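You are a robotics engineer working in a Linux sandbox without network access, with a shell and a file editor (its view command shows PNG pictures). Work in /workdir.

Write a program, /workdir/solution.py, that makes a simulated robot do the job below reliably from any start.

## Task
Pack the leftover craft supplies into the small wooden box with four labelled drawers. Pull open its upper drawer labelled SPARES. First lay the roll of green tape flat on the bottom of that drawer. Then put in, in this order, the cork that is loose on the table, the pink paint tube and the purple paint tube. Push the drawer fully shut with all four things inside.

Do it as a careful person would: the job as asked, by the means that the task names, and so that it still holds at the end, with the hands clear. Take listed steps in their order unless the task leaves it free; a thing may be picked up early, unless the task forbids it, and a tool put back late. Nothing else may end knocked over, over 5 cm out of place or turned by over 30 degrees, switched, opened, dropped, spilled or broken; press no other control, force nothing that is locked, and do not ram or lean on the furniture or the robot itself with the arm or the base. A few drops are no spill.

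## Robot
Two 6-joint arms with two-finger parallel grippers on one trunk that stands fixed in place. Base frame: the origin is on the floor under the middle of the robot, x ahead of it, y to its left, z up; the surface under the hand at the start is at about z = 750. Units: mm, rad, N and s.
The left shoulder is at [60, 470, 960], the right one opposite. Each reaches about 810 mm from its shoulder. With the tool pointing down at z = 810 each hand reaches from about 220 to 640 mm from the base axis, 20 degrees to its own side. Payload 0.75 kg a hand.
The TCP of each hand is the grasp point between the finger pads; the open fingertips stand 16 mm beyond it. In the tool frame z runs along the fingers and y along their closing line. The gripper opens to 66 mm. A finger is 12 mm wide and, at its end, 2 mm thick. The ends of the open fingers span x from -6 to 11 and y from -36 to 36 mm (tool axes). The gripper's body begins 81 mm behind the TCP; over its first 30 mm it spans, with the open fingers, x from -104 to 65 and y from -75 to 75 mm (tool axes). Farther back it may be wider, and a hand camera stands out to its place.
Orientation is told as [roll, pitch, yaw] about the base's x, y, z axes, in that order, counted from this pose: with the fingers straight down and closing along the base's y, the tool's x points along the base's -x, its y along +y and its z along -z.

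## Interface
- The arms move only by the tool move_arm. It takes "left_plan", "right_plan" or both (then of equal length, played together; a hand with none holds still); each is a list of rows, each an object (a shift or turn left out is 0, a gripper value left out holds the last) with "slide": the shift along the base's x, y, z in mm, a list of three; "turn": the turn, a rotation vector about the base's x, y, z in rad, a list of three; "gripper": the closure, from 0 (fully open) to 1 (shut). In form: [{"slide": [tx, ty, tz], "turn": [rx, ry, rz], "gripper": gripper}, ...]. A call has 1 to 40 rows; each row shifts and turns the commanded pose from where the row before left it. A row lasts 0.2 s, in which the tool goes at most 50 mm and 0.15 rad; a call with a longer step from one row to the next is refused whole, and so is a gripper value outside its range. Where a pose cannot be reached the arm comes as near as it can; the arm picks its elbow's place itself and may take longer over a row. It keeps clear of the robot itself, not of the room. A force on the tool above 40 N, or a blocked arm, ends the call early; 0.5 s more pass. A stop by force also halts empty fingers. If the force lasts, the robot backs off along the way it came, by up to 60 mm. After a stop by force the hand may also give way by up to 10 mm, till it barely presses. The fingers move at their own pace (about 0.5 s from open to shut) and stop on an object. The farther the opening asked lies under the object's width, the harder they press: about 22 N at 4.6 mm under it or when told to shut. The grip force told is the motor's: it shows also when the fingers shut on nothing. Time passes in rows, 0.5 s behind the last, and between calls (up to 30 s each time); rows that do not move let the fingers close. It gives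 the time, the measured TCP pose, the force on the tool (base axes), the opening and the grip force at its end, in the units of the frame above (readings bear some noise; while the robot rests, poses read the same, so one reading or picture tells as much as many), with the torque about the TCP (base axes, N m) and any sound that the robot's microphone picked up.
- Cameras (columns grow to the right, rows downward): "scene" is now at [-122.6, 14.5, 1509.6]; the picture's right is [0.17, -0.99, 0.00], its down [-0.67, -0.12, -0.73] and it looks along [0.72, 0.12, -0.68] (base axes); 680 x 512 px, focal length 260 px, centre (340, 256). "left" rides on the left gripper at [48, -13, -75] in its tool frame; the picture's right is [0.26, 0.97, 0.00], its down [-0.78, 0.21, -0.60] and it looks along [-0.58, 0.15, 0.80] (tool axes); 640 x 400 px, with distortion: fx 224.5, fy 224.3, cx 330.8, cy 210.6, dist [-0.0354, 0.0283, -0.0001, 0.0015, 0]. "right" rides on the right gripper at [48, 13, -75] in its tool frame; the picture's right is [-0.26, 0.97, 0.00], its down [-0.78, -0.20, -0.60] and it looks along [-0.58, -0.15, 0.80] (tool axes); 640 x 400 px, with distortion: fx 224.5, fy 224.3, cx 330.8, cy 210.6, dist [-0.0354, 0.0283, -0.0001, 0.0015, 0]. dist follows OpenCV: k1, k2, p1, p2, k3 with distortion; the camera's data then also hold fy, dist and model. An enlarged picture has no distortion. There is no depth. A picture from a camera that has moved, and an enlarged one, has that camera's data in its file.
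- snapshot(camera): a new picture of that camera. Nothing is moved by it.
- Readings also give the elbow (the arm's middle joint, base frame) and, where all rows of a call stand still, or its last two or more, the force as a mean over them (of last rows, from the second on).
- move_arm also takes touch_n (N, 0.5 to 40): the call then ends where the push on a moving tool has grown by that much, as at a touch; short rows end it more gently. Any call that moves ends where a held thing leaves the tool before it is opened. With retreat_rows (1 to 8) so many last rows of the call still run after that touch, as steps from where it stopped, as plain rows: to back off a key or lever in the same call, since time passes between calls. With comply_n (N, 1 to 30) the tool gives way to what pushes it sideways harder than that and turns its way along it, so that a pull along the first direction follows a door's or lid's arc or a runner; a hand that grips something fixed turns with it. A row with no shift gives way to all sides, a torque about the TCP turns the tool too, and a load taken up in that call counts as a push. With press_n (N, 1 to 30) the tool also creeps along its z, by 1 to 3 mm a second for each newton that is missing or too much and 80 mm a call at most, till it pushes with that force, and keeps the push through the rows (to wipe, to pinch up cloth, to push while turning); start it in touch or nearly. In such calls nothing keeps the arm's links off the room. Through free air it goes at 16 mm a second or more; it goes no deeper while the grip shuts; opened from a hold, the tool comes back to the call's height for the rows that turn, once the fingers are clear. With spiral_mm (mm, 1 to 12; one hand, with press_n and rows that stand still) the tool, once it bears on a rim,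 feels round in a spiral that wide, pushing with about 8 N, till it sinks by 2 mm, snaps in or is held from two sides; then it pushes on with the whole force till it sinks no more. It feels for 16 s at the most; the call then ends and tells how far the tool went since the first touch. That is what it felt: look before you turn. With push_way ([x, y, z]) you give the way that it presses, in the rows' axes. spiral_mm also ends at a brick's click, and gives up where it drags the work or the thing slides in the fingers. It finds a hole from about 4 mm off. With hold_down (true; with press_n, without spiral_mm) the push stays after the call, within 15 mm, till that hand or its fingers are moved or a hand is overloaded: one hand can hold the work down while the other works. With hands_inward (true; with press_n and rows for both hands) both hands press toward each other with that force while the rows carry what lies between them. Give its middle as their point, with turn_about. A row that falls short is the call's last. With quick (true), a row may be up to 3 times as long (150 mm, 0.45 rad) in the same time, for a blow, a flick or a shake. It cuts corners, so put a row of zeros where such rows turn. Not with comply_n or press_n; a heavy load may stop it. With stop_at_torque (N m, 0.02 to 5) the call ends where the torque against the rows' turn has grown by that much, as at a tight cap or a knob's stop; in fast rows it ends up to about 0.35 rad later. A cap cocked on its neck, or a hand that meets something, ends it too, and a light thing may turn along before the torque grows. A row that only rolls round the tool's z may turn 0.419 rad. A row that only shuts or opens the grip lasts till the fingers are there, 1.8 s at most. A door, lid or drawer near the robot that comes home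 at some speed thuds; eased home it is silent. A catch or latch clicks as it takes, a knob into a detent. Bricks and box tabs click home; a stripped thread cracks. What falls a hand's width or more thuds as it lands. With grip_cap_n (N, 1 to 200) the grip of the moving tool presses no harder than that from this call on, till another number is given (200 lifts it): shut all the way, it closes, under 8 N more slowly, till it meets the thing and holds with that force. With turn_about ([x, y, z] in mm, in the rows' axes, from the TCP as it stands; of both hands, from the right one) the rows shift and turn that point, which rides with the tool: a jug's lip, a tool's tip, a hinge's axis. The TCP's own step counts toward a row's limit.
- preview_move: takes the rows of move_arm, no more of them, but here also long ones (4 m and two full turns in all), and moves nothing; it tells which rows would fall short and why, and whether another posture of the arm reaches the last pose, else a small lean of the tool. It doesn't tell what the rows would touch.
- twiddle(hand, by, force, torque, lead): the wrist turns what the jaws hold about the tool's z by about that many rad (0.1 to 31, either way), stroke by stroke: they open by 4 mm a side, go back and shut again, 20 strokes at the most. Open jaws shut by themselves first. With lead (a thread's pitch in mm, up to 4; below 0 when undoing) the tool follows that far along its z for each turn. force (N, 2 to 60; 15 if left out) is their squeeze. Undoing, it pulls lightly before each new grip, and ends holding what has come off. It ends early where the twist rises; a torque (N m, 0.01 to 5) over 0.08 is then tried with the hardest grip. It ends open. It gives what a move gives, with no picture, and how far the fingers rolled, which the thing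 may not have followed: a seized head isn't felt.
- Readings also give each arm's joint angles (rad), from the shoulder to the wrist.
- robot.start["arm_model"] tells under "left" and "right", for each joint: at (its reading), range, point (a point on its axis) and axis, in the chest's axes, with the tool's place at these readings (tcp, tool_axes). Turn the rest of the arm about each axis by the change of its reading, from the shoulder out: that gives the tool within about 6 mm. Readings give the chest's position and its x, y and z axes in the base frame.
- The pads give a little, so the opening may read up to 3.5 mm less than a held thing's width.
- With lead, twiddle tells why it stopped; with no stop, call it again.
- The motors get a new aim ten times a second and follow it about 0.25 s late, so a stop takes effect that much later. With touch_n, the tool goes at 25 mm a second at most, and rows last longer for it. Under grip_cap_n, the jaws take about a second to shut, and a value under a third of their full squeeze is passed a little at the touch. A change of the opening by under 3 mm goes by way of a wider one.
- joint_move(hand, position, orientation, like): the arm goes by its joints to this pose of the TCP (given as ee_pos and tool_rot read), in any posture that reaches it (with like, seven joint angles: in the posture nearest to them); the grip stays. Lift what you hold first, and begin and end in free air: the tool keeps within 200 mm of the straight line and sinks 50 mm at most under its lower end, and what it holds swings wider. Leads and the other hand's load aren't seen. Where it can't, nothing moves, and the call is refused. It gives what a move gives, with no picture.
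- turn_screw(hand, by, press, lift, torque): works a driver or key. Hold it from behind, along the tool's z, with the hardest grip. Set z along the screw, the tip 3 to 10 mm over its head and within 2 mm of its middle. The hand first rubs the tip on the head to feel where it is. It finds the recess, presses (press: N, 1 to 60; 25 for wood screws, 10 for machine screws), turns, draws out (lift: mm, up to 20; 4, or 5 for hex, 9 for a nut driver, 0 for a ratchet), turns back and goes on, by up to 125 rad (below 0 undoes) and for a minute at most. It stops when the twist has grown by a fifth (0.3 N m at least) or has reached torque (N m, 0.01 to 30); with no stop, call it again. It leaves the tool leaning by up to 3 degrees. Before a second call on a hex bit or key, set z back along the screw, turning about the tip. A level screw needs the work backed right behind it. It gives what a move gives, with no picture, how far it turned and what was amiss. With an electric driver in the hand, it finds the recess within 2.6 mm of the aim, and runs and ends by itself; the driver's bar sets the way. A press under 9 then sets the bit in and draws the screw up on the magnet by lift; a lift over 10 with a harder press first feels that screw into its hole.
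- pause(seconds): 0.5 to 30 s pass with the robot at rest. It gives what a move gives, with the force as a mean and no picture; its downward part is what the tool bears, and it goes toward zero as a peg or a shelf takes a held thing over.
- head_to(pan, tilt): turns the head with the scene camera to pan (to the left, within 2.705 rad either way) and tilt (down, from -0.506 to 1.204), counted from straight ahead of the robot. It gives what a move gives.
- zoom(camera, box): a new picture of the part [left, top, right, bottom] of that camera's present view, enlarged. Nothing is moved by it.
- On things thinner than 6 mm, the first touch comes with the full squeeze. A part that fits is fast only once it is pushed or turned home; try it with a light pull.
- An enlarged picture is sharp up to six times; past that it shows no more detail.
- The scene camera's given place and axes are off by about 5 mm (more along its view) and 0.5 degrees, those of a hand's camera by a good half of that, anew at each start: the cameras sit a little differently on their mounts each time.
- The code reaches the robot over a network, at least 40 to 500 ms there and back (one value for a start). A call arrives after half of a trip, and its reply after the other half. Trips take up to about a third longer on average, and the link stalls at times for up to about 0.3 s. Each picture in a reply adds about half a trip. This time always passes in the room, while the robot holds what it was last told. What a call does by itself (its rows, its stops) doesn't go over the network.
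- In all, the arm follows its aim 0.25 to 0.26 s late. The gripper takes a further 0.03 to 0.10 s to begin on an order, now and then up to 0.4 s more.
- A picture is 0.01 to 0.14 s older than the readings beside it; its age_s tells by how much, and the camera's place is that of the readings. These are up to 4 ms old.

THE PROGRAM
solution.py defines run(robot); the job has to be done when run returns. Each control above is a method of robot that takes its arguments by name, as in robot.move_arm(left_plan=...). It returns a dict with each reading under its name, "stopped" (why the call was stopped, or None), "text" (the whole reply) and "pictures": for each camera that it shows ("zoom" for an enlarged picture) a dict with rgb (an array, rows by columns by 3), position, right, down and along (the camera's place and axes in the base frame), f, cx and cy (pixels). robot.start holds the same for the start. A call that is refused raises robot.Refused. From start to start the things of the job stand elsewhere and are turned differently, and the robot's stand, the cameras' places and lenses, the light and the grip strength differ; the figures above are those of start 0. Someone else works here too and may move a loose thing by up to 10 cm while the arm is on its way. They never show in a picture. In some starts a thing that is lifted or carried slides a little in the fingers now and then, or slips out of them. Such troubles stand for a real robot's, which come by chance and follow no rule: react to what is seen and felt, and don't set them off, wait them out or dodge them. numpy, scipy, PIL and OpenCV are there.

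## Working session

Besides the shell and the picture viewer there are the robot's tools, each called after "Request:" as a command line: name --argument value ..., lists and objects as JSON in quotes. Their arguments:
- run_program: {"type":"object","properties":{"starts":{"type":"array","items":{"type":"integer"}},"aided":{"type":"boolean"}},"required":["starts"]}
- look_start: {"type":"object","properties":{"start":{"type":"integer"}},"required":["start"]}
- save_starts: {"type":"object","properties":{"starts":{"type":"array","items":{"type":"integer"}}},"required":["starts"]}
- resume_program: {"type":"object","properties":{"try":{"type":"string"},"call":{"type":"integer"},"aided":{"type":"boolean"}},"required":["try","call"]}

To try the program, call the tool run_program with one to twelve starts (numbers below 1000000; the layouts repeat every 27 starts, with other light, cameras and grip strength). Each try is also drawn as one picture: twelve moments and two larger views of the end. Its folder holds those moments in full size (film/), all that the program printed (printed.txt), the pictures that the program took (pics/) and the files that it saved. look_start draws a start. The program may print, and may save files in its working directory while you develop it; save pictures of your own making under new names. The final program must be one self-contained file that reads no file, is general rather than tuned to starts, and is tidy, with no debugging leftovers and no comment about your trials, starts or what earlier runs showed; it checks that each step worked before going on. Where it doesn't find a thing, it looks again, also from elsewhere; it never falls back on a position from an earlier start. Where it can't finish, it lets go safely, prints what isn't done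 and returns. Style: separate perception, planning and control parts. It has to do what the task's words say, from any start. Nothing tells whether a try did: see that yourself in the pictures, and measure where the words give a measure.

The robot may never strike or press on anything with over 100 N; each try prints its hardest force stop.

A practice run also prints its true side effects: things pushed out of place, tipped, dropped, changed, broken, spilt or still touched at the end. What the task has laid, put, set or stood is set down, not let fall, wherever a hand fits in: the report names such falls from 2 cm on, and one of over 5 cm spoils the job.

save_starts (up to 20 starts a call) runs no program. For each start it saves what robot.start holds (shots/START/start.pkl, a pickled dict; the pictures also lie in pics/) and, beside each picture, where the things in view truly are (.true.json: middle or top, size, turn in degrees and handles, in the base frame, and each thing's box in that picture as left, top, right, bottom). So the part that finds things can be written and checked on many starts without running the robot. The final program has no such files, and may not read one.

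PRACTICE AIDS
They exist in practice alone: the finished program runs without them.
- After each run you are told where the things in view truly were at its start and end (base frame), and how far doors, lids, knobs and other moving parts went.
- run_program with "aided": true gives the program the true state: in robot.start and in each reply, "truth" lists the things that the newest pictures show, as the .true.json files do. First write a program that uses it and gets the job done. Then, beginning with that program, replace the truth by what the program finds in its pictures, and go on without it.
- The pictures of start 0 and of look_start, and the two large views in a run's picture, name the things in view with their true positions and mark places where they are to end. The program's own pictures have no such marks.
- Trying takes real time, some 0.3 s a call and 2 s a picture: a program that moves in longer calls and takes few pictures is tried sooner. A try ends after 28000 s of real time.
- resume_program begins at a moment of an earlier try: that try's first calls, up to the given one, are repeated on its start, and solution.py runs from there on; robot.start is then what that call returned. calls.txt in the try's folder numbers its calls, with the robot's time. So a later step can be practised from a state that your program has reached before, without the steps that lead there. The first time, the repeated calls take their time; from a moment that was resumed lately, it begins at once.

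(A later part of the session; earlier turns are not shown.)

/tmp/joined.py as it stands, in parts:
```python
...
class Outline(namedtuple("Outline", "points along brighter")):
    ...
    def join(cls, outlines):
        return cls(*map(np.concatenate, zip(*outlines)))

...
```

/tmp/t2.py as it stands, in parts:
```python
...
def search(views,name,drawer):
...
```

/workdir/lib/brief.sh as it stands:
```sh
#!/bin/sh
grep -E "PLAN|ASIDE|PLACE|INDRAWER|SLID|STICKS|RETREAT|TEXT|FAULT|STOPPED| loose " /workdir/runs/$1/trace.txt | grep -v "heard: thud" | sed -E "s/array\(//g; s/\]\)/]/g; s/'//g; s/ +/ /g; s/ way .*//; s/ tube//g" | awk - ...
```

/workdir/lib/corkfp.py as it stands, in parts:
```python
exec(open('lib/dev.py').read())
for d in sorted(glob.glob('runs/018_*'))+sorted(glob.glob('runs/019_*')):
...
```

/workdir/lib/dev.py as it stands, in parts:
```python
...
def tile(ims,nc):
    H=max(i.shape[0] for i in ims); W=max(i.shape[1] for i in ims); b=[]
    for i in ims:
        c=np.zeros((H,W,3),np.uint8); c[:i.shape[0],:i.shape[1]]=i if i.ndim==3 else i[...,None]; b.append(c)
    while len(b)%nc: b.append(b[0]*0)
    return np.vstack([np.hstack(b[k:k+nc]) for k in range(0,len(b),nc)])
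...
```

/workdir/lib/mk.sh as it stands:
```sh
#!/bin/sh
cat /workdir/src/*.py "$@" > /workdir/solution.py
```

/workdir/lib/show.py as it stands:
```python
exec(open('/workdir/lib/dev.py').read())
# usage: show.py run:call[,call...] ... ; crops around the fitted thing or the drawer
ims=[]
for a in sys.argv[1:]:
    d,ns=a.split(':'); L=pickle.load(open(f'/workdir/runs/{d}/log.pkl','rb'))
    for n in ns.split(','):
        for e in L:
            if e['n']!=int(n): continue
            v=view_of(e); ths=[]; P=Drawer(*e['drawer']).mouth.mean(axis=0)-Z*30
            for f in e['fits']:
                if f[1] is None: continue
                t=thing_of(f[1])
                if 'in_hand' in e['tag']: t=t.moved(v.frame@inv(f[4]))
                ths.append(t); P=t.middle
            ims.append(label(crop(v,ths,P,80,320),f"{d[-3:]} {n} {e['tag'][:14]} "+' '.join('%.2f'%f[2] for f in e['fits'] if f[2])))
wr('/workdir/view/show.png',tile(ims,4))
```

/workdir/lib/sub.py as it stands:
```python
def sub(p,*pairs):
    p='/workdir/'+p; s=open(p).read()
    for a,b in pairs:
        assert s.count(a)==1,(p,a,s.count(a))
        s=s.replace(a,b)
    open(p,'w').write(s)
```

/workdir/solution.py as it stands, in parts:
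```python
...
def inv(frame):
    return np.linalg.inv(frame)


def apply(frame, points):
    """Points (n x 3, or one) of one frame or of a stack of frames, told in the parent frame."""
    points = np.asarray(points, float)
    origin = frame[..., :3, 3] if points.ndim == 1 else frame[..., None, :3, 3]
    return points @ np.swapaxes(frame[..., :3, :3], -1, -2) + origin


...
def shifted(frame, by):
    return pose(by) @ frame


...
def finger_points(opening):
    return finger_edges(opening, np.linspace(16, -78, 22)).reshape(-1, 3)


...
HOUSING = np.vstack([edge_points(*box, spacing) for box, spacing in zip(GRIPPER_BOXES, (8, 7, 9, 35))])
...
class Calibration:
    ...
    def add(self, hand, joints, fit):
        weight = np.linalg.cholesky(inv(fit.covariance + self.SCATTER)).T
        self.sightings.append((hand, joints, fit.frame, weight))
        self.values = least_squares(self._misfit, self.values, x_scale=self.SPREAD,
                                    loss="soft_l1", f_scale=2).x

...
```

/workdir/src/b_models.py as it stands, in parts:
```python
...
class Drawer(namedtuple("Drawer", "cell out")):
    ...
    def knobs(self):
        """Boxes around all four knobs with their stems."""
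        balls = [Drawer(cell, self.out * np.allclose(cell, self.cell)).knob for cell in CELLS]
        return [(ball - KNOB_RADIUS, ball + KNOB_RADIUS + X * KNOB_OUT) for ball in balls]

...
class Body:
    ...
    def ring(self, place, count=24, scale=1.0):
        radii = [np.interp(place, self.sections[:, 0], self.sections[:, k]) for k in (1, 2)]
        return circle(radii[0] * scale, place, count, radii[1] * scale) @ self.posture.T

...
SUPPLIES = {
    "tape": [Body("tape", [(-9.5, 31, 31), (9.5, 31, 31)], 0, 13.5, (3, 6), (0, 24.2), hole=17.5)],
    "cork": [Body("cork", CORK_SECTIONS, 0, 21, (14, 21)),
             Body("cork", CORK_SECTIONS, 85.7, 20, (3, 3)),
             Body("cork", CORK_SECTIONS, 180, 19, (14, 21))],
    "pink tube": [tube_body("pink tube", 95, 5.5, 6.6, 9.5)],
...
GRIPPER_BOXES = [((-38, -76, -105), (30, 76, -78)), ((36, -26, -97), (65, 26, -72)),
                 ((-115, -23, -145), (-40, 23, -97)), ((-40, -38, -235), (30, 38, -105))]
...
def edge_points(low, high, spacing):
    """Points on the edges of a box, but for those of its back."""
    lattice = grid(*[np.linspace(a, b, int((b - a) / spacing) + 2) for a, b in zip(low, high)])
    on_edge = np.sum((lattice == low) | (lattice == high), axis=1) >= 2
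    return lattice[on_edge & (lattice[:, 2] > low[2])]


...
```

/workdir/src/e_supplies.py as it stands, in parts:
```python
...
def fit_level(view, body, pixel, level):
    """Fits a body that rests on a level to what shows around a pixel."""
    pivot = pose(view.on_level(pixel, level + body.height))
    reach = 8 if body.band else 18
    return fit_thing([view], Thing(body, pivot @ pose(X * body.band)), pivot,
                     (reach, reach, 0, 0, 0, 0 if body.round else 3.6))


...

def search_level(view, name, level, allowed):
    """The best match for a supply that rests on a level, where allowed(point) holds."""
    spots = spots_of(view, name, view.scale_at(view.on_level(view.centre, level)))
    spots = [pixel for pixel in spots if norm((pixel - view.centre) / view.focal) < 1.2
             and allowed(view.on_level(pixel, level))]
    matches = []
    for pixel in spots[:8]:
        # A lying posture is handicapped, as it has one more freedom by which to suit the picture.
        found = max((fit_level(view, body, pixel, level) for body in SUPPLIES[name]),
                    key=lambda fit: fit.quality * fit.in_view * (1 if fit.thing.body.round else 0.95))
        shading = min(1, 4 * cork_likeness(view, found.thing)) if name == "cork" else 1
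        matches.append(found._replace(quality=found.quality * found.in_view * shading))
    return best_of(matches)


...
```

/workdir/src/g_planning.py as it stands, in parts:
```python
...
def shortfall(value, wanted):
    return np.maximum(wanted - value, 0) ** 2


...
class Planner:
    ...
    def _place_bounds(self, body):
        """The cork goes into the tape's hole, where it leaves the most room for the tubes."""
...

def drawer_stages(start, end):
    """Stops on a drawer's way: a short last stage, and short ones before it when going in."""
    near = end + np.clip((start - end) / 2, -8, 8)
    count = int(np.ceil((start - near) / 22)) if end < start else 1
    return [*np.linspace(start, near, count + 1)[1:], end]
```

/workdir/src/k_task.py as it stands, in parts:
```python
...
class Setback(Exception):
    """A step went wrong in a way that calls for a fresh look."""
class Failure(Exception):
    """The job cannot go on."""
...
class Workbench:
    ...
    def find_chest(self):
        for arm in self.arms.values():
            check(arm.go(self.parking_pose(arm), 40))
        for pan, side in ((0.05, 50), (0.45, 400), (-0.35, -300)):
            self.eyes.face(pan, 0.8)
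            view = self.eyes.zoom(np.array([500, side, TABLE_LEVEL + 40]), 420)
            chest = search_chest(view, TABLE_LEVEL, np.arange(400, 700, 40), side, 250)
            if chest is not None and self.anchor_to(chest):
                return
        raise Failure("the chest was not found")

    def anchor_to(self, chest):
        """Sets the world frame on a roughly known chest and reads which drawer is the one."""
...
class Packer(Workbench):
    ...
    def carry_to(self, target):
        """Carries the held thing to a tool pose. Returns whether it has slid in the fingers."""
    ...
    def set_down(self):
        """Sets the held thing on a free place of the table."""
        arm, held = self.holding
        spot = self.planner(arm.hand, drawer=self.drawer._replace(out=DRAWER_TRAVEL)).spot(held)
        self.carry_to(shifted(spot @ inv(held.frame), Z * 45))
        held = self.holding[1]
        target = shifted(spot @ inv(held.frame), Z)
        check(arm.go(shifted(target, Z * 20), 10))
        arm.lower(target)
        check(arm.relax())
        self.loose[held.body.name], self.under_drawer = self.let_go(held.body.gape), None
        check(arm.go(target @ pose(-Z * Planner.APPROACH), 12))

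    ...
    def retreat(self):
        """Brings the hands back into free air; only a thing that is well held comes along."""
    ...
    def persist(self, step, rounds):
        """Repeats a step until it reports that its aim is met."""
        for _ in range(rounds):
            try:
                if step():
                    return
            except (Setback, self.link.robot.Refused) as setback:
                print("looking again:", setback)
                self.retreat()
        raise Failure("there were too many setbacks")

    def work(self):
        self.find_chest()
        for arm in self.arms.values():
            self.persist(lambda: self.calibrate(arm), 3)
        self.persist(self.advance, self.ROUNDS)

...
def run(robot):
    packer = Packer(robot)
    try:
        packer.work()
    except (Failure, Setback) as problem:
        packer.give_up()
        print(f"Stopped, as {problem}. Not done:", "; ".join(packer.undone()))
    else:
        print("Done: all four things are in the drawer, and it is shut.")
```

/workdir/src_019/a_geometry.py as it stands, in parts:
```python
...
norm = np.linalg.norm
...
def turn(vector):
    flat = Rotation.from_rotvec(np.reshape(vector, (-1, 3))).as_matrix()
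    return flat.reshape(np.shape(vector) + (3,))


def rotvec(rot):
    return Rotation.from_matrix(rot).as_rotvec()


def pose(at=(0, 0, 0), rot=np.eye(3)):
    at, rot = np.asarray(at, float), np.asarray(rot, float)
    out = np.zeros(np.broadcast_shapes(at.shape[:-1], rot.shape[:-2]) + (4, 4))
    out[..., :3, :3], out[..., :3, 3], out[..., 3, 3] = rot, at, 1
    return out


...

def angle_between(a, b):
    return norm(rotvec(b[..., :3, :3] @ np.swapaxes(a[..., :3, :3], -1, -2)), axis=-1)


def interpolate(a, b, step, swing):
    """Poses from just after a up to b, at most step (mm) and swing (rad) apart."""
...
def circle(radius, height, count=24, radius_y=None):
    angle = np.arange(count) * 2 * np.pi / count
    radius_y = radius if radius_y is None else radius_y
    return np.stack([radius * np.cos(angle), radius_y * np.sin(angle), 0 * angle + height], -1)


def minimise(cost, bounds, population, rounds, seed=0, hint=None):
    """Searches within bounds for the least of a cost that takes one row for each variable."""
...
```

```bash
cd /workdir; echo == 126; grep "chest moved" runs/021_start126/trace.txt | sed -E 's/ +/ /g; s/ total.*//' | awk '{g=$0; gsub(/[\[\]]/," ",g); split(g,a," "); if (a[4]*a[4]+a[5]*a[5]>1) print}'; awk '$1>=186' runs/021_start126/trace.txt | sed -E 's/ +/ /g' | cut -c1-130; lib/brief.sh 021_start126 | grep -E "PLACE|INDRAWER|FAULT|SLID"; echo == 123; awk '$1>=192 && $1<=205' runs/021_start123/trace.txt | sed -E 's/ +/ /g' | cut -c1-130
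```

```text
== 126
183 chest moved [10.5 -3.3 -0. -0. 0. 3.2]
207 chest moved [ 1.3 0.8 -0. -0. -0. 0.1]
186 slide_drawer<shut_drawer opening 38 -> 37.7 tcp [-156.5 -50.4 147.2]
187 fit_camera chest_in_place<slide_drawer ('1.00', array([-0. , -0.1, -0.5]))
188 slide_drawer<shut_drawer r 4 [-127.6 -51. 132.6] err [-3.1 -1. -1.9] 1.1 F [-8.1, -15.6, 5.2] w 37.7 el 1.46 
189 slide_drawer<shut_drawer r 1 [-127.6 -51. 132.6] err [-2. 0.3 -1.5] 0.8 F [-6.3, -14.9, 4.0] w 37.7 el 1.45 
190 slide_drawer<shut_drawer r 1 [-127.6 -51. 132.6] err [-1.3 -0.8 -1.8] 0.5 F [-6.9, -17.2, 3.2] w 37.7 el 1.45 
191 slide_drawer<shut_drawer r 3 [-116.2 -51. 124.5] err [-0.6 -0.9 -0.2] 0.3 F [-9.4, -15.2, 3.6] w 37.7 el 1.41 
192 slide_drawer<shut_drawer opening 0 -> 16.9 tcp [-115.4 -51.2 123.9]
193 slide_drawer<shut_drawer r 3 [-97.6 -51.2 123.9] err [-1.2 -0.2 0.1] 0.3 F [-10.1, -15.6, 4.7] w 16.9 el 1.36 
194 fit_camera chest_in_place<slide_drawer ('0.96', array([ 0.1, -0.2, -0. ]))
195 slide_drawer<shut_drawer r 4 [-79.9 -51.2 123.9] err [ 0.3 -0. 0.2] 0.2 F [-10.0, -18.1, 4.3] w 16.9 el 1.30 
196 fit_camera chest_in_place<slide_drawer ('0.94', array([ 0. , -0.3, 0.1]))
197 slide_drawer<shut_drawer r 3 [-62.1 -51.2 123.9] err [-1.1 0.2 0.2] 0.2 F [-11.8, -15.3, 3.7] w 16.9 el 1.25 
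198 fit_camera chest_in_place<slide_drawer ('0.92', array([-0.3, -0.1, 0.3]))
199 slide_drawer<shut_drawer r 4 [-44.3 -51.2 123.9] err [0.1 0.1 0.3] 0.2 F [-12.4, -16.2, 4.4] w 16.9 el 1.18 
200 fit_camera chest_in_place<slide_drawer ('0.96', array([-1.1, -0.4, 0.8]))
201 slide_drawer<shut_drawer r 3 [-26.6 -51.2 123.9] err [0.1 0.2 0.2] 0.3 F [-12.4, -19.0, 5.1] w 16.9 el 1.10 
202 fit_camera chest_in_place<slide_drawer ('0.89', array([-1.5, -0.4, 0.9]))
203 slide_drawer<shut_drawer r 14 [-18.6 -51.2 123.9] err [-1.6 1. 0.2] 0.2 F [-17.5, -22.5, 4.7] w 16.9 el 1.06 
204 slide_drawer<shut_drawer opening 38 -> 37.7 tcp [-20.6 -50.5 123.8]
205 slide_drawer<shut_drawer r 4 [-57.1 -49.9 149.8] err [2.2 0.6 0.3] 0.7 F [13.1, 20.9, -5.8] w 37.7 el 1.17 
206 travel<travel r 16 [-259.3 -555.2 330.6] err [ 4.2 -2.3 3.9] 1.1 F [12.4, -1.7, 5.2] w 37.7 el 1.82 
207 fit_camera track_chest<inspect_chest ('0.93', array([ 0.3, -0.2, -0. ]))
207 chest moved [ 1.3 0.8 -0. -0. -0. 0.1] total [11.7 -1.8 -0. -0. 0. 3.1]
208 drawer out 0.2
65 FAULT slide [-0.4 0. 3.4] 12.24073737087308
65 PLACE tape cost 5.1 fall 10.8 at [-45.9 -53.9 114.3] ypr [-76.4 7.6 16.8]
67 SLID [ -1.5 1.9 -4.1 1.1 -12.5 1. ]
67 PLACE tape cost 4.7 fall 10.1 at [-45.2 -55.3 113.6] ypr [-83.7 -1.8 16.8]
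84 INDRAWER tape (0.63 0.63, [-46.8, -56.3, 106.3], top 118, tilt 4)
99 PLACE cork cost 7.4 fall 6.2 at [-44.6 -56.9 116.2] ypr [-90.2 -5.8 1.3]
115 INDRAWER cork (0.71 0.85, [-37.7, -62.3, 114.6], top 134, tilt 25)
132 FAULT slide [7.4 0. 7.2] -9.084037737762385
132 PLACE pink cost 5.2 fall 8.1 at [-33.5 -34.4 124.9] ypr [12.6 29.3 13.2]
134 SLID [-11.6 -0.2 -2.6 1.2 15.8 2.9]
134 PLACE pink cost 4.6 fall 6.6 at [-32.2 -36.2 124.6] ypr [ 3.8 22.6 25.6]
150 INDRAWER pink (0.77 0.81, [-25.7, -31.6, 119.2], top 127, tilt 5)
167 FAULT slide [4.6 0. 7.4] 6.031387980586052
167 PLACE purple cost 9.3 fall 11.4 at [-26. -42.2 130.3] ypr [-6.2 16.7 18.5]
182 INDRAWER purple (0.57 0.53, [-33.7, -19.6, 104.2], top 121, tilt 108)
== 123
192 take<take l 1 [-64.3 73.6 38.6] err [-0.8 -0.8 -0.4] 0.4 F [-8.7, 7.8, 6.9] w 62.2 el 1.82 
193 fit look_at<take cork moved [ 0.1 -0.3 0. ] [0. 0. 0.1] 0.79 1.00
194 take<take l 3 [-52.3 69.9 25.5] err [-2.6 -0.1 0.6] 0.2 F [-9.1, 7.5, 5.8] w 62.2 el 1.77 
195 take<take l 5 [-43.1 67.3 15.3] err [-0.7 -0.4 -1. ] 0.2 F [-9.0, 6.6, 7.5] w 62.2 el 1.72 
197 take<take opening 0 -> 32.7 tcp [-43.3 65. 15.3]
198 take<take l 5 [-56.3 71. 44.9] err [ 1.5 -0.8 1.6] 0.5 F [9.6, -7.4, -11.0] w 32.7 el 1.79 
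198 FAULT slide [-1.9 0. -7.1] -15.725370393885093
199 travel<travel l 35 [-151.8 -17.7 55.7] err [-9.3 -3.9 -3.1] 2.0 F [1.0, -3.2, 6.0] w 32.5 el 1.97 
200 fit look_in_hand<carry_to cork moved [ 2. -2.4 -0. ] [-2.9 -1.1 0.7] 0.40 1.00
200 fit look_in_hand<carry_to cork moved [ 8.4 -1.5 1.5] [ 2.8 -32.3 -2.8] 0.51 0.89
201 set_down<pack l 3 [-151.8 -17.7 31.7] err [-4.2 -4.5 8.2] 1.6 F [-6.9, 13.4, 14.4] w 32.5 el 1.95 
202 STOPPED stopped in row 5 (left hand): the force on the tool passed its limit at 40 N (the readings are from after the stop); t
202 set_down<pack l 8 [-151.8 -17.7 11.7] err [-3.7 -8.3 30.9] 2.2 F [-1.5, 1.9, 0.4] w 32.5 el 1.95 stopped in row 5 (left hand):
204 let_go<set_down opening 62 -> 61.6 tcp [-155.5 -25.9 42.6]
205 set_down<pack l 5 [-187.4 13.3 40. ] err [ 0.3 -1.3 0.6] 0.2 F [6.2, -8.8, -10.9] w 61.6 el 2.13 
```

```bash
cd /workdir; awk '$1>=166 && $1<=181' runs/021_start126/trace.txt | sed -E 's/ +/ /g' | cut -c1-140; python lib/show.py 021_start126:169,179,182
```

```text
166 take<take opening 0 -> 14.9 tcp [-104.9 -291.1 20.5]
167 take<take r 5 [-114.3 -291.9 51.9] err [1.4 0.8 1.5] 0.1 F [9.6, 6.7, -10.0] w 14.9 el 2.10 
167 FAULT slide [4.6 0. 7.4] 6.031387980586052
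167 PLACE purple tube cost 9.3 fall 11.4 at [-26. -42.2 130.3] ypr [-6.2 16.7 18.5] way [-0.6 -0.2 1. ]
168 travel<travel r 17 [-94.6 -64.4 244.4] err [ 3. -2.1 -4.9] 1.6 F [-14.6, -19.2, -6.8] w 14.9 el 0.98 
169 fit look_in_hand<carry_to purple tube moved [ 1.5 -0.8 -2.2] [ 0.1 -1. -1.5] 0.18 0.74
169 fit look_in_hand<carry_to purple tube moved [ -7. 0.5 -12.1] [ 0.1 -5. -0.1] 0.44 0.52
170 fit_camera track_chest<stow ('0.91', array([-0., 0., -0.]))
170 chest moved [-0. 0. -0. -0. 0. -0.] total [-0.1 0.6 -0. -0. 0. -0.2]
171 stow<pack r 3 [-84. -60.6 225.4] err [ 1.5 -0.1 -2.3] 1.0 F [-15.7, -19.7, -5.5] w 14.9 el 0.95 
172 stow<pack r 4 [-69.5 -55.4 199.4] err [-2.7 0.5 0.6] 0.7 F [-19.5, -20.2, -1.6] w 14.9 el 0.94 
173 stow<pack r 5 [-55.1 -50.1 173.4] err [-4.2 3.6 7.5] 0.7 F [-20.3, -18.0, 4.2] w 14.9 el 0.88 
174 stow<pack r 7 [-47.3 -47.3 159.4] err [-2.3 1.9 -2.6] 0.5 F [-21.0, -21.0, -2.5] w 14.7 el 0.87 
175 let_go<stow opening 23.2 -> 23.4 tcp [-43.6 -49.9 156.5]
176 stow<pack r 7 [-58.4 -51.3 179.4] err [ 3.3 -2.9 -1.8] 0.6 F [19.6, 22.9, 0.0] w 23.4 el 0.90 
177 stow<pack r 8 [-94.6 -64.4 244.4] err [ 4.3 -1.9 -2.8] 0.5 F [13.0, 16.9, 0.7] w 23.4 el 0.98 
178 look_in_drawer<stow opening 66.0 -> 65.7 tcp [-91.4 -66.4 242.4]
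179 travel<travel r 11 [-45.1 -51. 206.3] err [ 2.4 -1.7 0.2] 0.8 F [15.8, 19.6, 0.6] w 65.7 el 1.21 
181 travel<travel r 20 [-217.2 -572.2 330.6] err [ 5.5 -1.7 1.2] 0.7 F [11.8, -1.8, 4.7] w 65.7 el 1.84 
```

View /workdir/view/show.png

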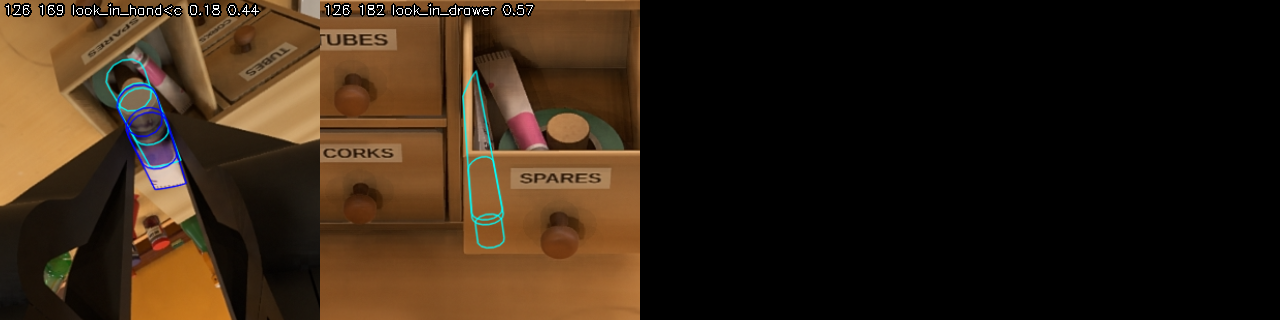

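```bash
cd /workdir; python - <<'E'
import re,glob
rows=[]
for f in sorted(glob.glob('runs/01[5-9]_*/trace.txt')+glob.glob('runs/02*/trace.txt')):
    if '019_start114' in f or '020_start112' in f: continue
    pend=False; prev=None
    for l in open(f):
        if 'FAULT slide' in l: pend=True
        if 'opening 0 ' in l and 'take' in l: pend=False
        if 'SLID' in l: pend=False
        m=re.search(r'^(\d+)\s+fit look_in_hand\S* (.*) moved \[(.*?)\] \[(.*?)\] (\S+) (\S+)',l)
        if m:
            if prev and prev[1]==m[1]:
                rows.append((pend,f[5:17],m[1],m[2][:4],float(prev[5]),float(prev[6]),float(m[5]),float(m[6]),' '.join(m[3].split()),' '.join(m[4].split()))); prev=None
            else: prev=m
print(len(rows),sum(r[0] for r in rows))
for r in rows:
    old=r[6]>max(.55,r[4]+.14) and r[6]*r[7]>max(.2,1.15*r[4]*r[5])
    if (not r[0] and r[6]>r[4]+.1) or (r[0] and not old): print('INJ ' if r[0] else 'none','acc' if old else '   ',*r[1:])
E
```

```text
204 35
none     016_start23/ 223 purp 0.39 0.56 0.53 0.52 -4. 1.3 16.7 -2.7 19.2 -2.8
none acc 018_start102 185 purp 0.46 0.54 0.67 0.49 1.5 -0.2 9.2 -2.3 29. -1.8
none     018_start103 160 purp 0.41 0.63 0.53 0.53 -3.9 -0.6 14.7 2.7 19.8 2.5
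none     018_start104 207 purp 0.45 0.53 0.57 0.55 -3.3 0.4 16. -2.8 24.8 -1.1
none acc 018_start105 160 purp 0.39 0.56 0.58 0.48 1.2 0.2 7.3 2.8 21.8 2.3
INJ      019_start111 224 pink 0.44 0.46 0.47 0.44 3.3 -0.5 13.7 -0.3 15. 0.6
none     019_start112 367 cork 0.27 0.54 0.5 0.42 -7.3 1.9 -2.1 1.6 -1.2 -2.4
none     019_start112 544 purp 0.39 0.62 0.64 0.31 3.8 0. 6.3 -2.7 29.8 -2.2
INJ      019_start113 198 pink 0.28 0.71 0.45 0.53 -7.2 -2.6 6.4 2.7 12.9 -0.2
none     019_start115 130 pink 0.39 0.49 0.51 0.4 -1.9 -0. 5.3 2.9 27.5 2.9
INJ      019_start115 161 purp 0.23 0.51 0.46 0.42 -0.1 0.6 15.4 0.2 33.3 2.3
INJ      019_start117 102 cork 0.67 0.58 0.88 0.45 -3.2 1.2 3.1 -1.1 12.4 1.7
INJ      019_start117 158 pink 0.42 0.51 0.46 0.54 -2.5 0.3 -0.6 2.6 3.3 -0.5
none     019_start117 224 purp 0.45 0.59 0.61 0.45 4.9 -2.7 7.1 1.4 3.8 2.4
INJ      019_start118 67 tape 0.68 0.55 0.81 0.54 -2. 1.4 4.9 1. 10.4 -0.4
INJ      019_start118 162 purp 0.68 0.68 0.7 0.67 7.2 1.2 -0.4 -2.8 21.6 1.7
INJ      019_start119 191 cork 0.76 0.69 0.73 0.8 12.7 -1.7 -14.4 1. -5.1 -2.2
INJ      019_start119 246 pink 0.39 0.5 0.51 0.51 9.4 1.1 0.2 -2.8 8.3 1.8
INJ      020_start114 146 cork 0.77 0.7 0.8 0.66 3.3 -0.6 -2.9 2.1 8.2 2.8
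none acc 020_start120 122 tape 0.51 0.57 0.79 0.6 1.2 1.6 -8.5 2.7 -16.7 -2.4
INJ      020_start120 157 cork 0.68 0.73 0.71 0.78 2.8 1.8 -16.4 1. 26. 2.6
INJ      020_start125 115 cork 0.71 0.73 0.65 0.87 13.6 2. -4.2 -1.2 -1. -0.2
none     021_start112 140 cork 0.71 0.74 0.81 0.61 3.4 -0.2 -3.6 -1.9 5.1 1.7
none     021_start112 300 purp 0.46 0.49 0.57 0.42 -3.6 1. 12.9 -2.5 25.4 -2.6
INJ      021_start114 160 cork 0.57 0.62 0.63 0.78 12.6 -2.1 -13.6 -1.5 3.6 2.7
INJ      021_start114 215 pink 0.25 0.46 0.54 0.27 -2.1 0.1 15.8 2.9 22.4 2.8
INJ      021_start114 295 purp 0.49 0.68 0.58 0.67 -4.1 -0.6 3.7 0.6 -8.5 -2.
none     021_start114 320 purp 0.4 0.56 0.53 0.36 -4.6 1. 15.6 -2.5 28.5 -1.9
INJ      021_start121 147 cork 0.73 0.73 0.69 0.83 13.8 -2.2 -3.1 -2.6 4.5 -2.3
INJ      021_start123 200 cork 0.4 1.0 0.51 0.89 8.4 -1.5 1.5 2.8 -32.3 -2.8
INJ      021_start123 225 cork 0.71 0.63 0.72 0.62 11.4 0.6 -10.1 2.2 -27.1 0.8
none     021_start123 335 purp 0.44 0.57 0.55 0.34 2.1 -1.2 9.1 2.8 30.9 2.7
INJ      021_start125 119 cork 0.71 0.73 0.66 0.91 15.1 0.4 -3.9 2. 6.8 -2.8
INJ      021_start125 269 purp 0.43 0.65 0.52 0.65 5.8 -1.2 0.5 2.4 11. -0.1
INJ      021_start126 169 purp 0.18 0.74 0.44 0.52 -7. 0.5 -12.1 0.1 -5. -0.1
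INJ      021_start128 98 cork 0.74 0.69 0.72 0.82 17.8 1.8 -14.7 -0.1 25. -1.3
INJ      021_start128 129 pink 0.38 0.61 0.46 0.58 -2.4 0.5 -5.7 0.7 -12.5 -0.1
```

```bash
cd /workdir; cat > /tmp/ed.py <<'E'
exec(open('lib/sub.py').read())
sub('src/k_task.py',('''        self.carry_to(shifted(spot @ inv(held.frame), Z * 45))
        held = self.holding[1]
        target = shifted(spot @ inv(held.frame), Z)
''','''        self.carry_to(shifted(over_table(spot, held), Z * 45))
        held = self.holding[1]
        target = over_table(spot, held)
'''))
sub('src/g_planning.py',('''def drawer_stages(''','''def over_table(spot, held):
    """The tool's pose for a held thing to be just over a spot, with the hand off the table."""
    tool = spot @ inv(held.frame)
    lowest = apply(tool, np.vstack([finger_points(held.body.gape), HOUSING]))[:, 2].min()
    return shifted(tool, Z * max(1, 2 - lowest))


def drawer_stages('''))
E
python /tmp/ed.py; sed -n '133,400p' src/c_vision.py; lib/mk.sh; awk 'length>100{print FILENAME":"FNR": "$0}' src/*.py; python - <<'E'
import re,ast,collections
s=open('/workdir/solution.py').read(); t=ast.parse(s)
names=set()
for n in ast.walk(t):
    if isinstance(n,(ast.FunctionDef,ast.ClassDef)): names.add(n.name)
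    if isinstance(n,ast.Name) and isinstance(n.ctx,ast.Store): names.add(n.id)
    if isinstance(n,ast.Attribute) and isinstance(n.ctx,ast.Store): names.add(n.attr)
    if isinstance(n,ast.alias): names.add(n.asname or n.name)
    if isinstance(n,ast.arg): names.add(n.arg)
print('once:',[n for n in names if len(re.findall(r'\b'+re.escape(n)+r'\b',s))<2])
E
```

```text
def fit_camera(view, outline, pivot, spread, radii):
    """Twists a camera about a pivot frame, within a spread, until an outline lies on edges."""
    def moved(change):
        return view.placed(pivot @ twist(change) @ inv(pivot) @ view.frame)

    change = np.zeros(6)
    for radius in radii:
        placed = moved(change)
        pixels, normals = outline.seen_by(placed)
        offsets = np.arange(-radius, radius + 0.1, 0.25)
        profile = contrast(view, pixels[:, None] + normals[:, None] * offsets[:, None],
                           normals[:, None], 0.75)
        peak = profile.argmax(axis=1)
        visible = view.shows(pixels)
        found = visible & (profile.max(axis=1) > 0.06) & (peak > 0) & (peak < len(offsets) - 1)
        if found.sum() < 25:
            return None
        targets = (pixels + normals * offsets[peak][:, None])[found]

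        def misfit(change):
            seen = moved(change).project(outline.points[found])
            return np.sum((seen - targets) * normals[found], axis=1) / 0.5

        solved = least_squares(lambda c: np.append(misfit(c), c / spread), change,
                               loss="soft_l1", x_scale=spread)
        change = solved.x
    matched = np.sum(np.abs(misfit(change)) < 2.5)
    return Fit(moved(change).frame, 4 * inv(solved.jac.T @ solved.jac), matched / visible.sum())


# =================================================================================================
# Perception: the fingers and the chest
# =================================================================================================

def finger_outline(opening):
    lines = []
    for side in (np.array([1, 1, 1]), np.array([1, -1, 1])):
        def at(x, y, z):
            return np.array([x, opening / 2 + y, z]) * side
        lines += [Outline.line(at(0.2, 0, 16), at(6.9, 0, 16), Z, 1.1),
                  Outline.line(at(-2.2, 0.3, 13), at(-14.6, 3.7, -22), -X, 3),
                  Outline.line(at(9.1, 4.4, 12), at(15.4, 16.8, -19), X, 3)]
    return Outline.join(lines)


def find_mount(view, opening):
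    """Where a hand camera truly sits in the tool frame, from how it sees the fingers."""
    outline = finger_outline(opening)
    steps = np.arange(-9, 9.1, 1.5)
    shift, _ = best_shift(view, outline, grid(steps, steps, steps), 2.5)
    view = view.placed(shifted(view.frame, -shift))
    fit = fit_camera(view, outline, view.frame, np.repeat([4, deg(0.2)], 3), (4, 2, 2))
    return fit.frame if fit and fit.share > 0.6 else None


def panel_outline(centre, half_size, sense):
    """The border of a rectangle on the chest's front; with sense 1 it is brighter inside."""
    (y, z), (wide, high) = centre, half_size
    lines = []
    for s in (-1, 1):
        lines += [Outline.line((0, y + s * wide, z - high + 2), (0, y + s * wide, z + high - 2),
                               -s * sense * Y, min(6, high / 3)),
                  Outline.line((0, y - wide + 2, z + s * high), (0, y + wide - 2, z + s * high),
                               -s * sense * Z, 6)]
    return Outline.join(lines)


def drawer_outline(cell):
    return Outline.join([panel_outline(cell, FRONT_HALF, 1),
                         panel_outline(cell + LABEL_SHIFT, LABEL_HALF, 1)])


def chest_outline(without=None):
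    cells = [cell for cell in CELLS if without is None or not np.allclose(cell, without)]
    return Outline.join([drawer_outline(cell) for cell in cells]
                        + [panel_outline(cell, CELL_HALF, -1) for cell in cells])


def front_pattern():
    """A sketch of the chest's front at 1 px a mm: dark gaps, light labels and dark knobs."""
    z, y = np.mgrid[CHEST_HEIGHT:0:-1, CHEST_HALF_WIDTH:-CHEST_HALF_WIDTH:-1]
    pattern = np.zeros(y.shape, np.float32)
    for cell in CELLS:
        for centre, half, tone in ((cell, CELL_HALF, -1), (cell, FRONT_HALF, 0),
                                   (cell + LABEL_SHIFT, LABEL_HALF, 0.35)):
            pattern[(abs(y - centre[0]) < half[0]) & (abs(z - centre[1]) < half[1])] = tone
    return band_pass(pattern, np.ones(pattern.shape, bool))


def band_pass(image, known):
    weight = known.astype(np.float32)

    def blur(sigma):
        return (cv2.GaussianBlur(image * weight, (0, 0), sigma)
                / (cv2.GaussianBlur(weight, (0, 0), sigma) + 1e-3))

    return (blur(1.8) - blur(7)) * weight


def match_front(view, chest, reach_y, reach_z):
    """How far off a supposed pose, in the plane of its front, the chest shows; and how clearly."""
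    corner = apply(chest, (0, CHEST_HALF_WIDTH + reach_y, CHEST_HEIGHT + reach_z))
    shape = (CHEST_HEIGHT + 2 * reach_z, 2 * (CHEST_HALF_WIDTH + reach_y))
    flat = band_pass(*view.rectify(view.light, corner, -chest[:3, 1], -Z, shape))
    scores = cv2.matchTemplate(flat, front_pattern(), cv2.TM_CCORR_NORMED)
    row, column = np.unravel_index(scores.argmax(), scores.shape)
    return chest[:3, 1] * (reach_y - column) + Z * (reach_z - row), scores.max()


def search_chest(view, level, depths, side, reach):
    """The rough pose of the chest on a table at that level, or None."""
    best, best_score = None, 0.25
    for x, yaw in grid(depths, deg(np.arange(-20, 21, 5))):
        guess = flat_pose(x, side, level, yaw)
        shift, score = match_front(view, guess, reach, 30)
        if score > best_score:
            middle = guess[:3, 3] + shift + Z * CHEST_HEIGHT / 2
            foot = view.on_level(view.project(middle), level + CHEST_HEIGHT / 2)
            best, best_score = flat_pose(foot[0], foot[1], level, yaw), score
    return best


def chest_motion(view, cell, guess):
    """The chest's pose near a guess, or None. The drawer in the cell may be out any way."""
    placed = view.placed(inv(guess) @ view.frame)
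    placed.hide([box_corners(*Drawer(cell, DRAWER_TRAVEL).box())])
    outline, steps = chest_outline(cell), np.arange(-20, 21.0)
    shift, _ = best_shift(placed, outline, grid(steps, steps, [0]), 2)
    fit = fit_camera(placed.placed(shifted(placed.frame, -shift)), outline, np.eye(4),
                     np.array([10, 10, 0.01, 1e-5, 1e-5, deg(3)]), (6, 3, 2))
    return view.frame @ inv(fit.frame) if fit and fit.share > 0.6 else None


def drawer_travel(view, cell):
    """How far a drawer is out, by its label, or None. A label lower down can look alike."""
    outline = panel_outline(cell + LABEL_SHIFT, LABEL_HALF, 1)
    matches = [best_shift(view, outline, np.outer(np.arange(low, low + 35, 0.2), -X), 1.2)
               for low in (-5, 30, 65)]
    wanted = max(0.06, 0.7 * max(score for _, score in matches))
    return next((-shift[0] for shift, score in matches if score >= wanted), None)


def lettering(ink):
    """The inked part of a picture, stretched to a standard size."""
    rows, columns = np.nonzero(ink > 0.5 * ink.max())
    word = ink[rows.min():rows.max() + 1, columns.min():columns.max() + 1].astype(np.float32)
    word = cv2.GaussianBlur(cv2.resize(word, (120, 24), interpolation=cv2.INTER_AREA), (0, 0), 1.5)
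    return (word - word.mean()) / (word.std() + 1e-6)


def label_likeness(view, cell, word):
    """How much the label of a drawer looks like a word (up to 1)."""
    half = LABEL_HALF - 1.7
    corner = np.append(0, cell + LABEL_SHIFT + half)
    shape = (int(8 * half[1]), int(8 * half[0]))
    label, _ = view.rectify(view.light, corner, -Y / 4, -Z / 4, shape)
    printed = np.zeros((90, 60 * len(word)), np.uint8)
    cv2.putText(printed, word, (10, 65), cv2.FONT_HERSHEY_SIMPLEX, 2, 255, 7)
    ink = np.maximum(np.percentile(label, 85) - label, 0) + 1e-6
    return float(np.mean(lettering(ink) * lettering(printed)))

src/b_models.py:170: HOUSING = np.vstack([edge_points(*box, spacing) for box, spacing in zip(GRIPPER_BOXES, (8, 7, 9, 35))])
src/e_supplies.py:103:     points = apply(thing.frame, np.vstack([side, body.ring(first, 12, 0.5), body.ring(last, 12, 0.5)]))
src/e_supplies.py:104:     normals = np.vstack([np.tile(circle(1, 0, 12), (len(side) // 12, 1)), [-Z] * 12, [Z] * 12]) @ rot.T
src/e_supplies.py:113:     upright = np.array([-1.05, 0.1, 0.08]) + np.outer(points[seen, 2] - points[:, 2].min(), 0.031 * X)
src/e_supplies.py:173:                     key=lambda fit: fit.quality * fit.in_view * (1 if fit.thing.body.round else 0.95))
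src/g_planning.py:113:                 + 400 * shortfall(slack, 0.3) + 4000 * shortfall(np.minimum(slack, bend - 0.2), 0.13))
src/g_planning.py:179:         reach = pivot @ pose(rot=turn(np.outer(yaw if body.round else skew, Z))) @ inv(pivot) @ tools
src/g_planning.py:217:         return [(low[0], min(high[0], 5)), (low[1], high[1]), (-4, 4), (-roll, roll), (-pitch, pitch),
src/g_planning.py:233:         best, total = minimise(cost, self.PICK_BOUNDS + self._place_bounds(thing.body), 96, 90, seed)
src/k_task.py:195:         """Where a loose thing is, seen from nearby; after repeated doubts a poorer match will do."""
src/k_task.py:452:         return steps + ["the drawer is not shut"] * bool(self.drawer and self.drawer.out > self.SHUT)
once: ['angle_between', 'run']
```

```bash
cd /workdir; cat > /tmp/ed.py <<'E'
exec(open('lib/sub.py').read())
AB='''def angle_between(a, b):
    return norm(rotvec(b[..., :3, :3] @ np.swapaxes(a[..., :3, :3], -1, -2)), axis=-1)


'''
sub('src/a_geometry.py',(AB,''))
for f in ('lib/trace.py','lib/dev.py'):
    s=open(f).read(); open(f,'w').write(s+'\n'+AB)
sub('src/b_models.py',('''HOUSING = np.vstack([edge_points(*box, spacing) for box, spacing in zip(GRIPPER_BOXES, (8, 7, 9, 35))])''',
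'''HOUSING = np.vstack([edge_points(*box, spacing)
                     for box, spacing in zip(GRIPPER_BOXES, (8, 7, 9, 35))])'''))
sub('src/c_vision.py',('dark gaps, light labels and dark knobs.','dark gaps and light labels.'))
sub('src/e_supplies.py',('''    points = apply(thing.frame, np.vstack([side, body.ring(first, 12, 0.5), body.ring(last, 12, 0.5)]))
    normals = np.vstack([np.tile(circle(1, 0, 12), (len(side) // 12, 1)), [-Z] * 12, [Z] * 12]) @ rot.T
''','''    ends = [body.ring(place, 12, 0.5) for place in (first, last)]
    points = apply(thing.frame, np.vstack([side] + ends))
    normals = np.vstack([circle(1, 0, 12)] * (len(side) // 12) + [-Z] * 12 + [Z] * 12) @ rot.T
'''),
('''    upright = np.array([-1.05, 0.1, 0.08]) + np.outer(points[seen, 2] - points[:, 2].min(), 0.031 * X)
''','''    heights = points[seen, 2] - points[:, 2].min()
    upright = np.array([-1.05, 0.1, 0.08]) + np.outer(heights, 0.031 * X)
'''),
('''        # A lying posture is handicapped, as it has one more freedom by which to suit the picture.
        found = max((fit_level(view, body, pixel, level) for body in SUPPLIES[name]),
                    key=lambda fit: fit.quality * fit.in_view * (1 if fit.thing.body.round else 0.95))
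''','''        found = max((fit_level(view, body, pixel, level) for body in SUPPLIES[name]), key=merit)
'''),
('''def search_level(''','''def merit(found):
    """Ranks a thing's postures; lying, it has one more freedom by which to suit a picture."""
    return found.quality * found.in_view * (1 if found.thing.body.round else 0.95)


def search_level('''))
sub('src/g_planning.py',('''                + 400 * shortfall(slack, 0.3) + 4000 * shortfall(np.minimum(slack, bend - 0.2), 0.13))
''','''                + 400 * shortfall(slack, 0.3)
                + 4000 * shortfall(np.minimum(slack, bend - 0.2), 0.13))
'''),
('''        reach = pivot @ pose(rot=turn(np.outer(yaw if body.round else skew, Z))) @ inv(pivot) @ tools
''','''        swivel = pose(rot=turn(np.outer(yaw if body.round else skew, Z)))
        reach = pivot @ swivel @ inv(pivot) @ tools
'''),
('''        return [(low[0], min(high[0], 5)), (low[1], high[1]), (-4, 4), (-roll, roll), (-pitch, pitch),
                (1.5, 18), (-1.1, 0.5), (-0.8, 0.8)]
''','''        return [(low[0], min(high[0], 5)), (low[1], high[1]), (-4, 4), (-roll, roll),
                (-pitch, pitch), (1.5, 18), (-1.1, 0.5), (-0.8, 0.8)]
'''),
('''        best, total = minimise(cost, self.PICK_BOUNDS + self._place_bounds(thing.body), 96, 90, seed)
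''','''        bounds = self.PICK_BOUNDS + self._place_bounds(thing.body)
        best, total = minimise(cost, bounds, 96, 90, seed)
'''))
sub('src/k_task.py',('''"""Where a loose thing is, seen from nearby; after repeated doubts a poorer match will do."""''',
'''"""Where a loose thing is, seen from nearby; after repeated doubts a poor match will do."""'''),
('''        return steps + ["the drawer is not shut"] * bool(self.drawer and self.drawer.out > self.SHUT)
''','''        if self.drawer and self.drawer.out > self.SHUT:
            steps.append("the drawer is not shut")
        return steps
'''),
('''            if chest is not None and self.anchor_to(chest):
                return
        raise Failure("the chest was not found")
''','''            if chest is not None and self.anchor_to(chest):
                return True
        raise Setback("the chest was not found")
'''),
('''        self.find_chest()
        for arm''','''        self.persist(self.find_chest, 2)
        for arm'''),
('''    except (Failure, Setback) as problem:''','''    except Failure as problem:'''),
('''                print("looking again:", setback)
                self.retreat()
''','''                print("Looking again:", setback)
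                with contextlib.suppress(self.link.robot.Refused):
                    self.retreat()
'''))
E
python /tmp/ed.py; lib/mk.sh; awk 'length>100' solution.py | wc -l; python - <<'E'
import solution as s, numpy as np
print(len(open('/workdir/solution.py').readlines()))
E
sed -n '/    def pack(self/,/    def retreat/p' solution.py; OMP_NUM_THREADS=1 timeout 100 python lib/corkfp.py | head -3
```

```text
0
1857
    def pack(self, name):
        """Takes the next step toward having a thing in the drawer."""
        self.find(name)
        if name in self.packed:
            return
        thing, plan = self.loose.get(name), None
        if thing:
            self.released.pop(name, None)
            planners = [self.planner(hand, name) for hand in HANDS]
            plan = self.is_open and plan_move(planners, thing) or plan_aside(planners, thing)
        inside = thing or self.released.get(name)
        if plan:
            self.take(self.arms[plan.hand], plan)
            if plan.aside is None:
                self.stow(plan.hint)
            else:
                self.set_down()
        elif inside and name != "tape" and self.drawer.bears(inside.middle):
            self.packed[name] = inside.moved(inv(self.drawer.frame))
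        elif self.is_open:
            self.under_drawer = name
            self.slide_drawer(self.AJAR)
        else:
            raise Failure(f"the {name} was not found within reach")

    def shut_drawer(self):
        self.slide_drawer(-2)
        if self.inspect_chest() > 4 and self.drawer.out > self.SHUT:
            self.jams += 1
            self.packed = {name: thing for name, thing in self.packed.items() if thing.body.round}
            raise (Setback if self.jams < 2 else Failure)("something blocks the drawer")

    def advance(self):
        """Does what is due. Returns True when the job is done."""
        if self.holding:
            self.set_down()
        self.inspect_chest()
        due = [name for name in SUPPLIES if name not in self.packed]
        if due and not self.is_open and self.under_drawer != due[0]:
            self.slide_drawer(DRAWER_TRAVEL - 0.5)
        elif due:
            self.pack(due[0])
        elif self.drawer.out > self.SHUT:
            self.shut_drawer()
        return not due and self.drawer.out <= self.SHUT

    def retreat(self):
018_start100 z0.16 z0.14 z0.18 z0.21
018_start101 z0.07 z0.32 z0.07 z0.32
018_start102 z0.06 z0.27 z0.06 z0.25Traceback (most recent call last):
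  File "/workdir/lib/corkfp.py", line 16, in <module>
    print(d[5:],*res,flush=True)
    ~~~~~^^^^^^^^^^^^^^^^^^^^^^^
BrokenPipeError: [Errno 32] Broken pipe
Exception ignored on flushing sys.stdout:
BrokenPipeError: [Errno 32] Broken pipe
```

```bash
cd /workdir; lib/mk.sh; grep -cE "truth|trace|FAULT|open\(" solution.py; cp solution.py final_v1.py
```

```text
1
```

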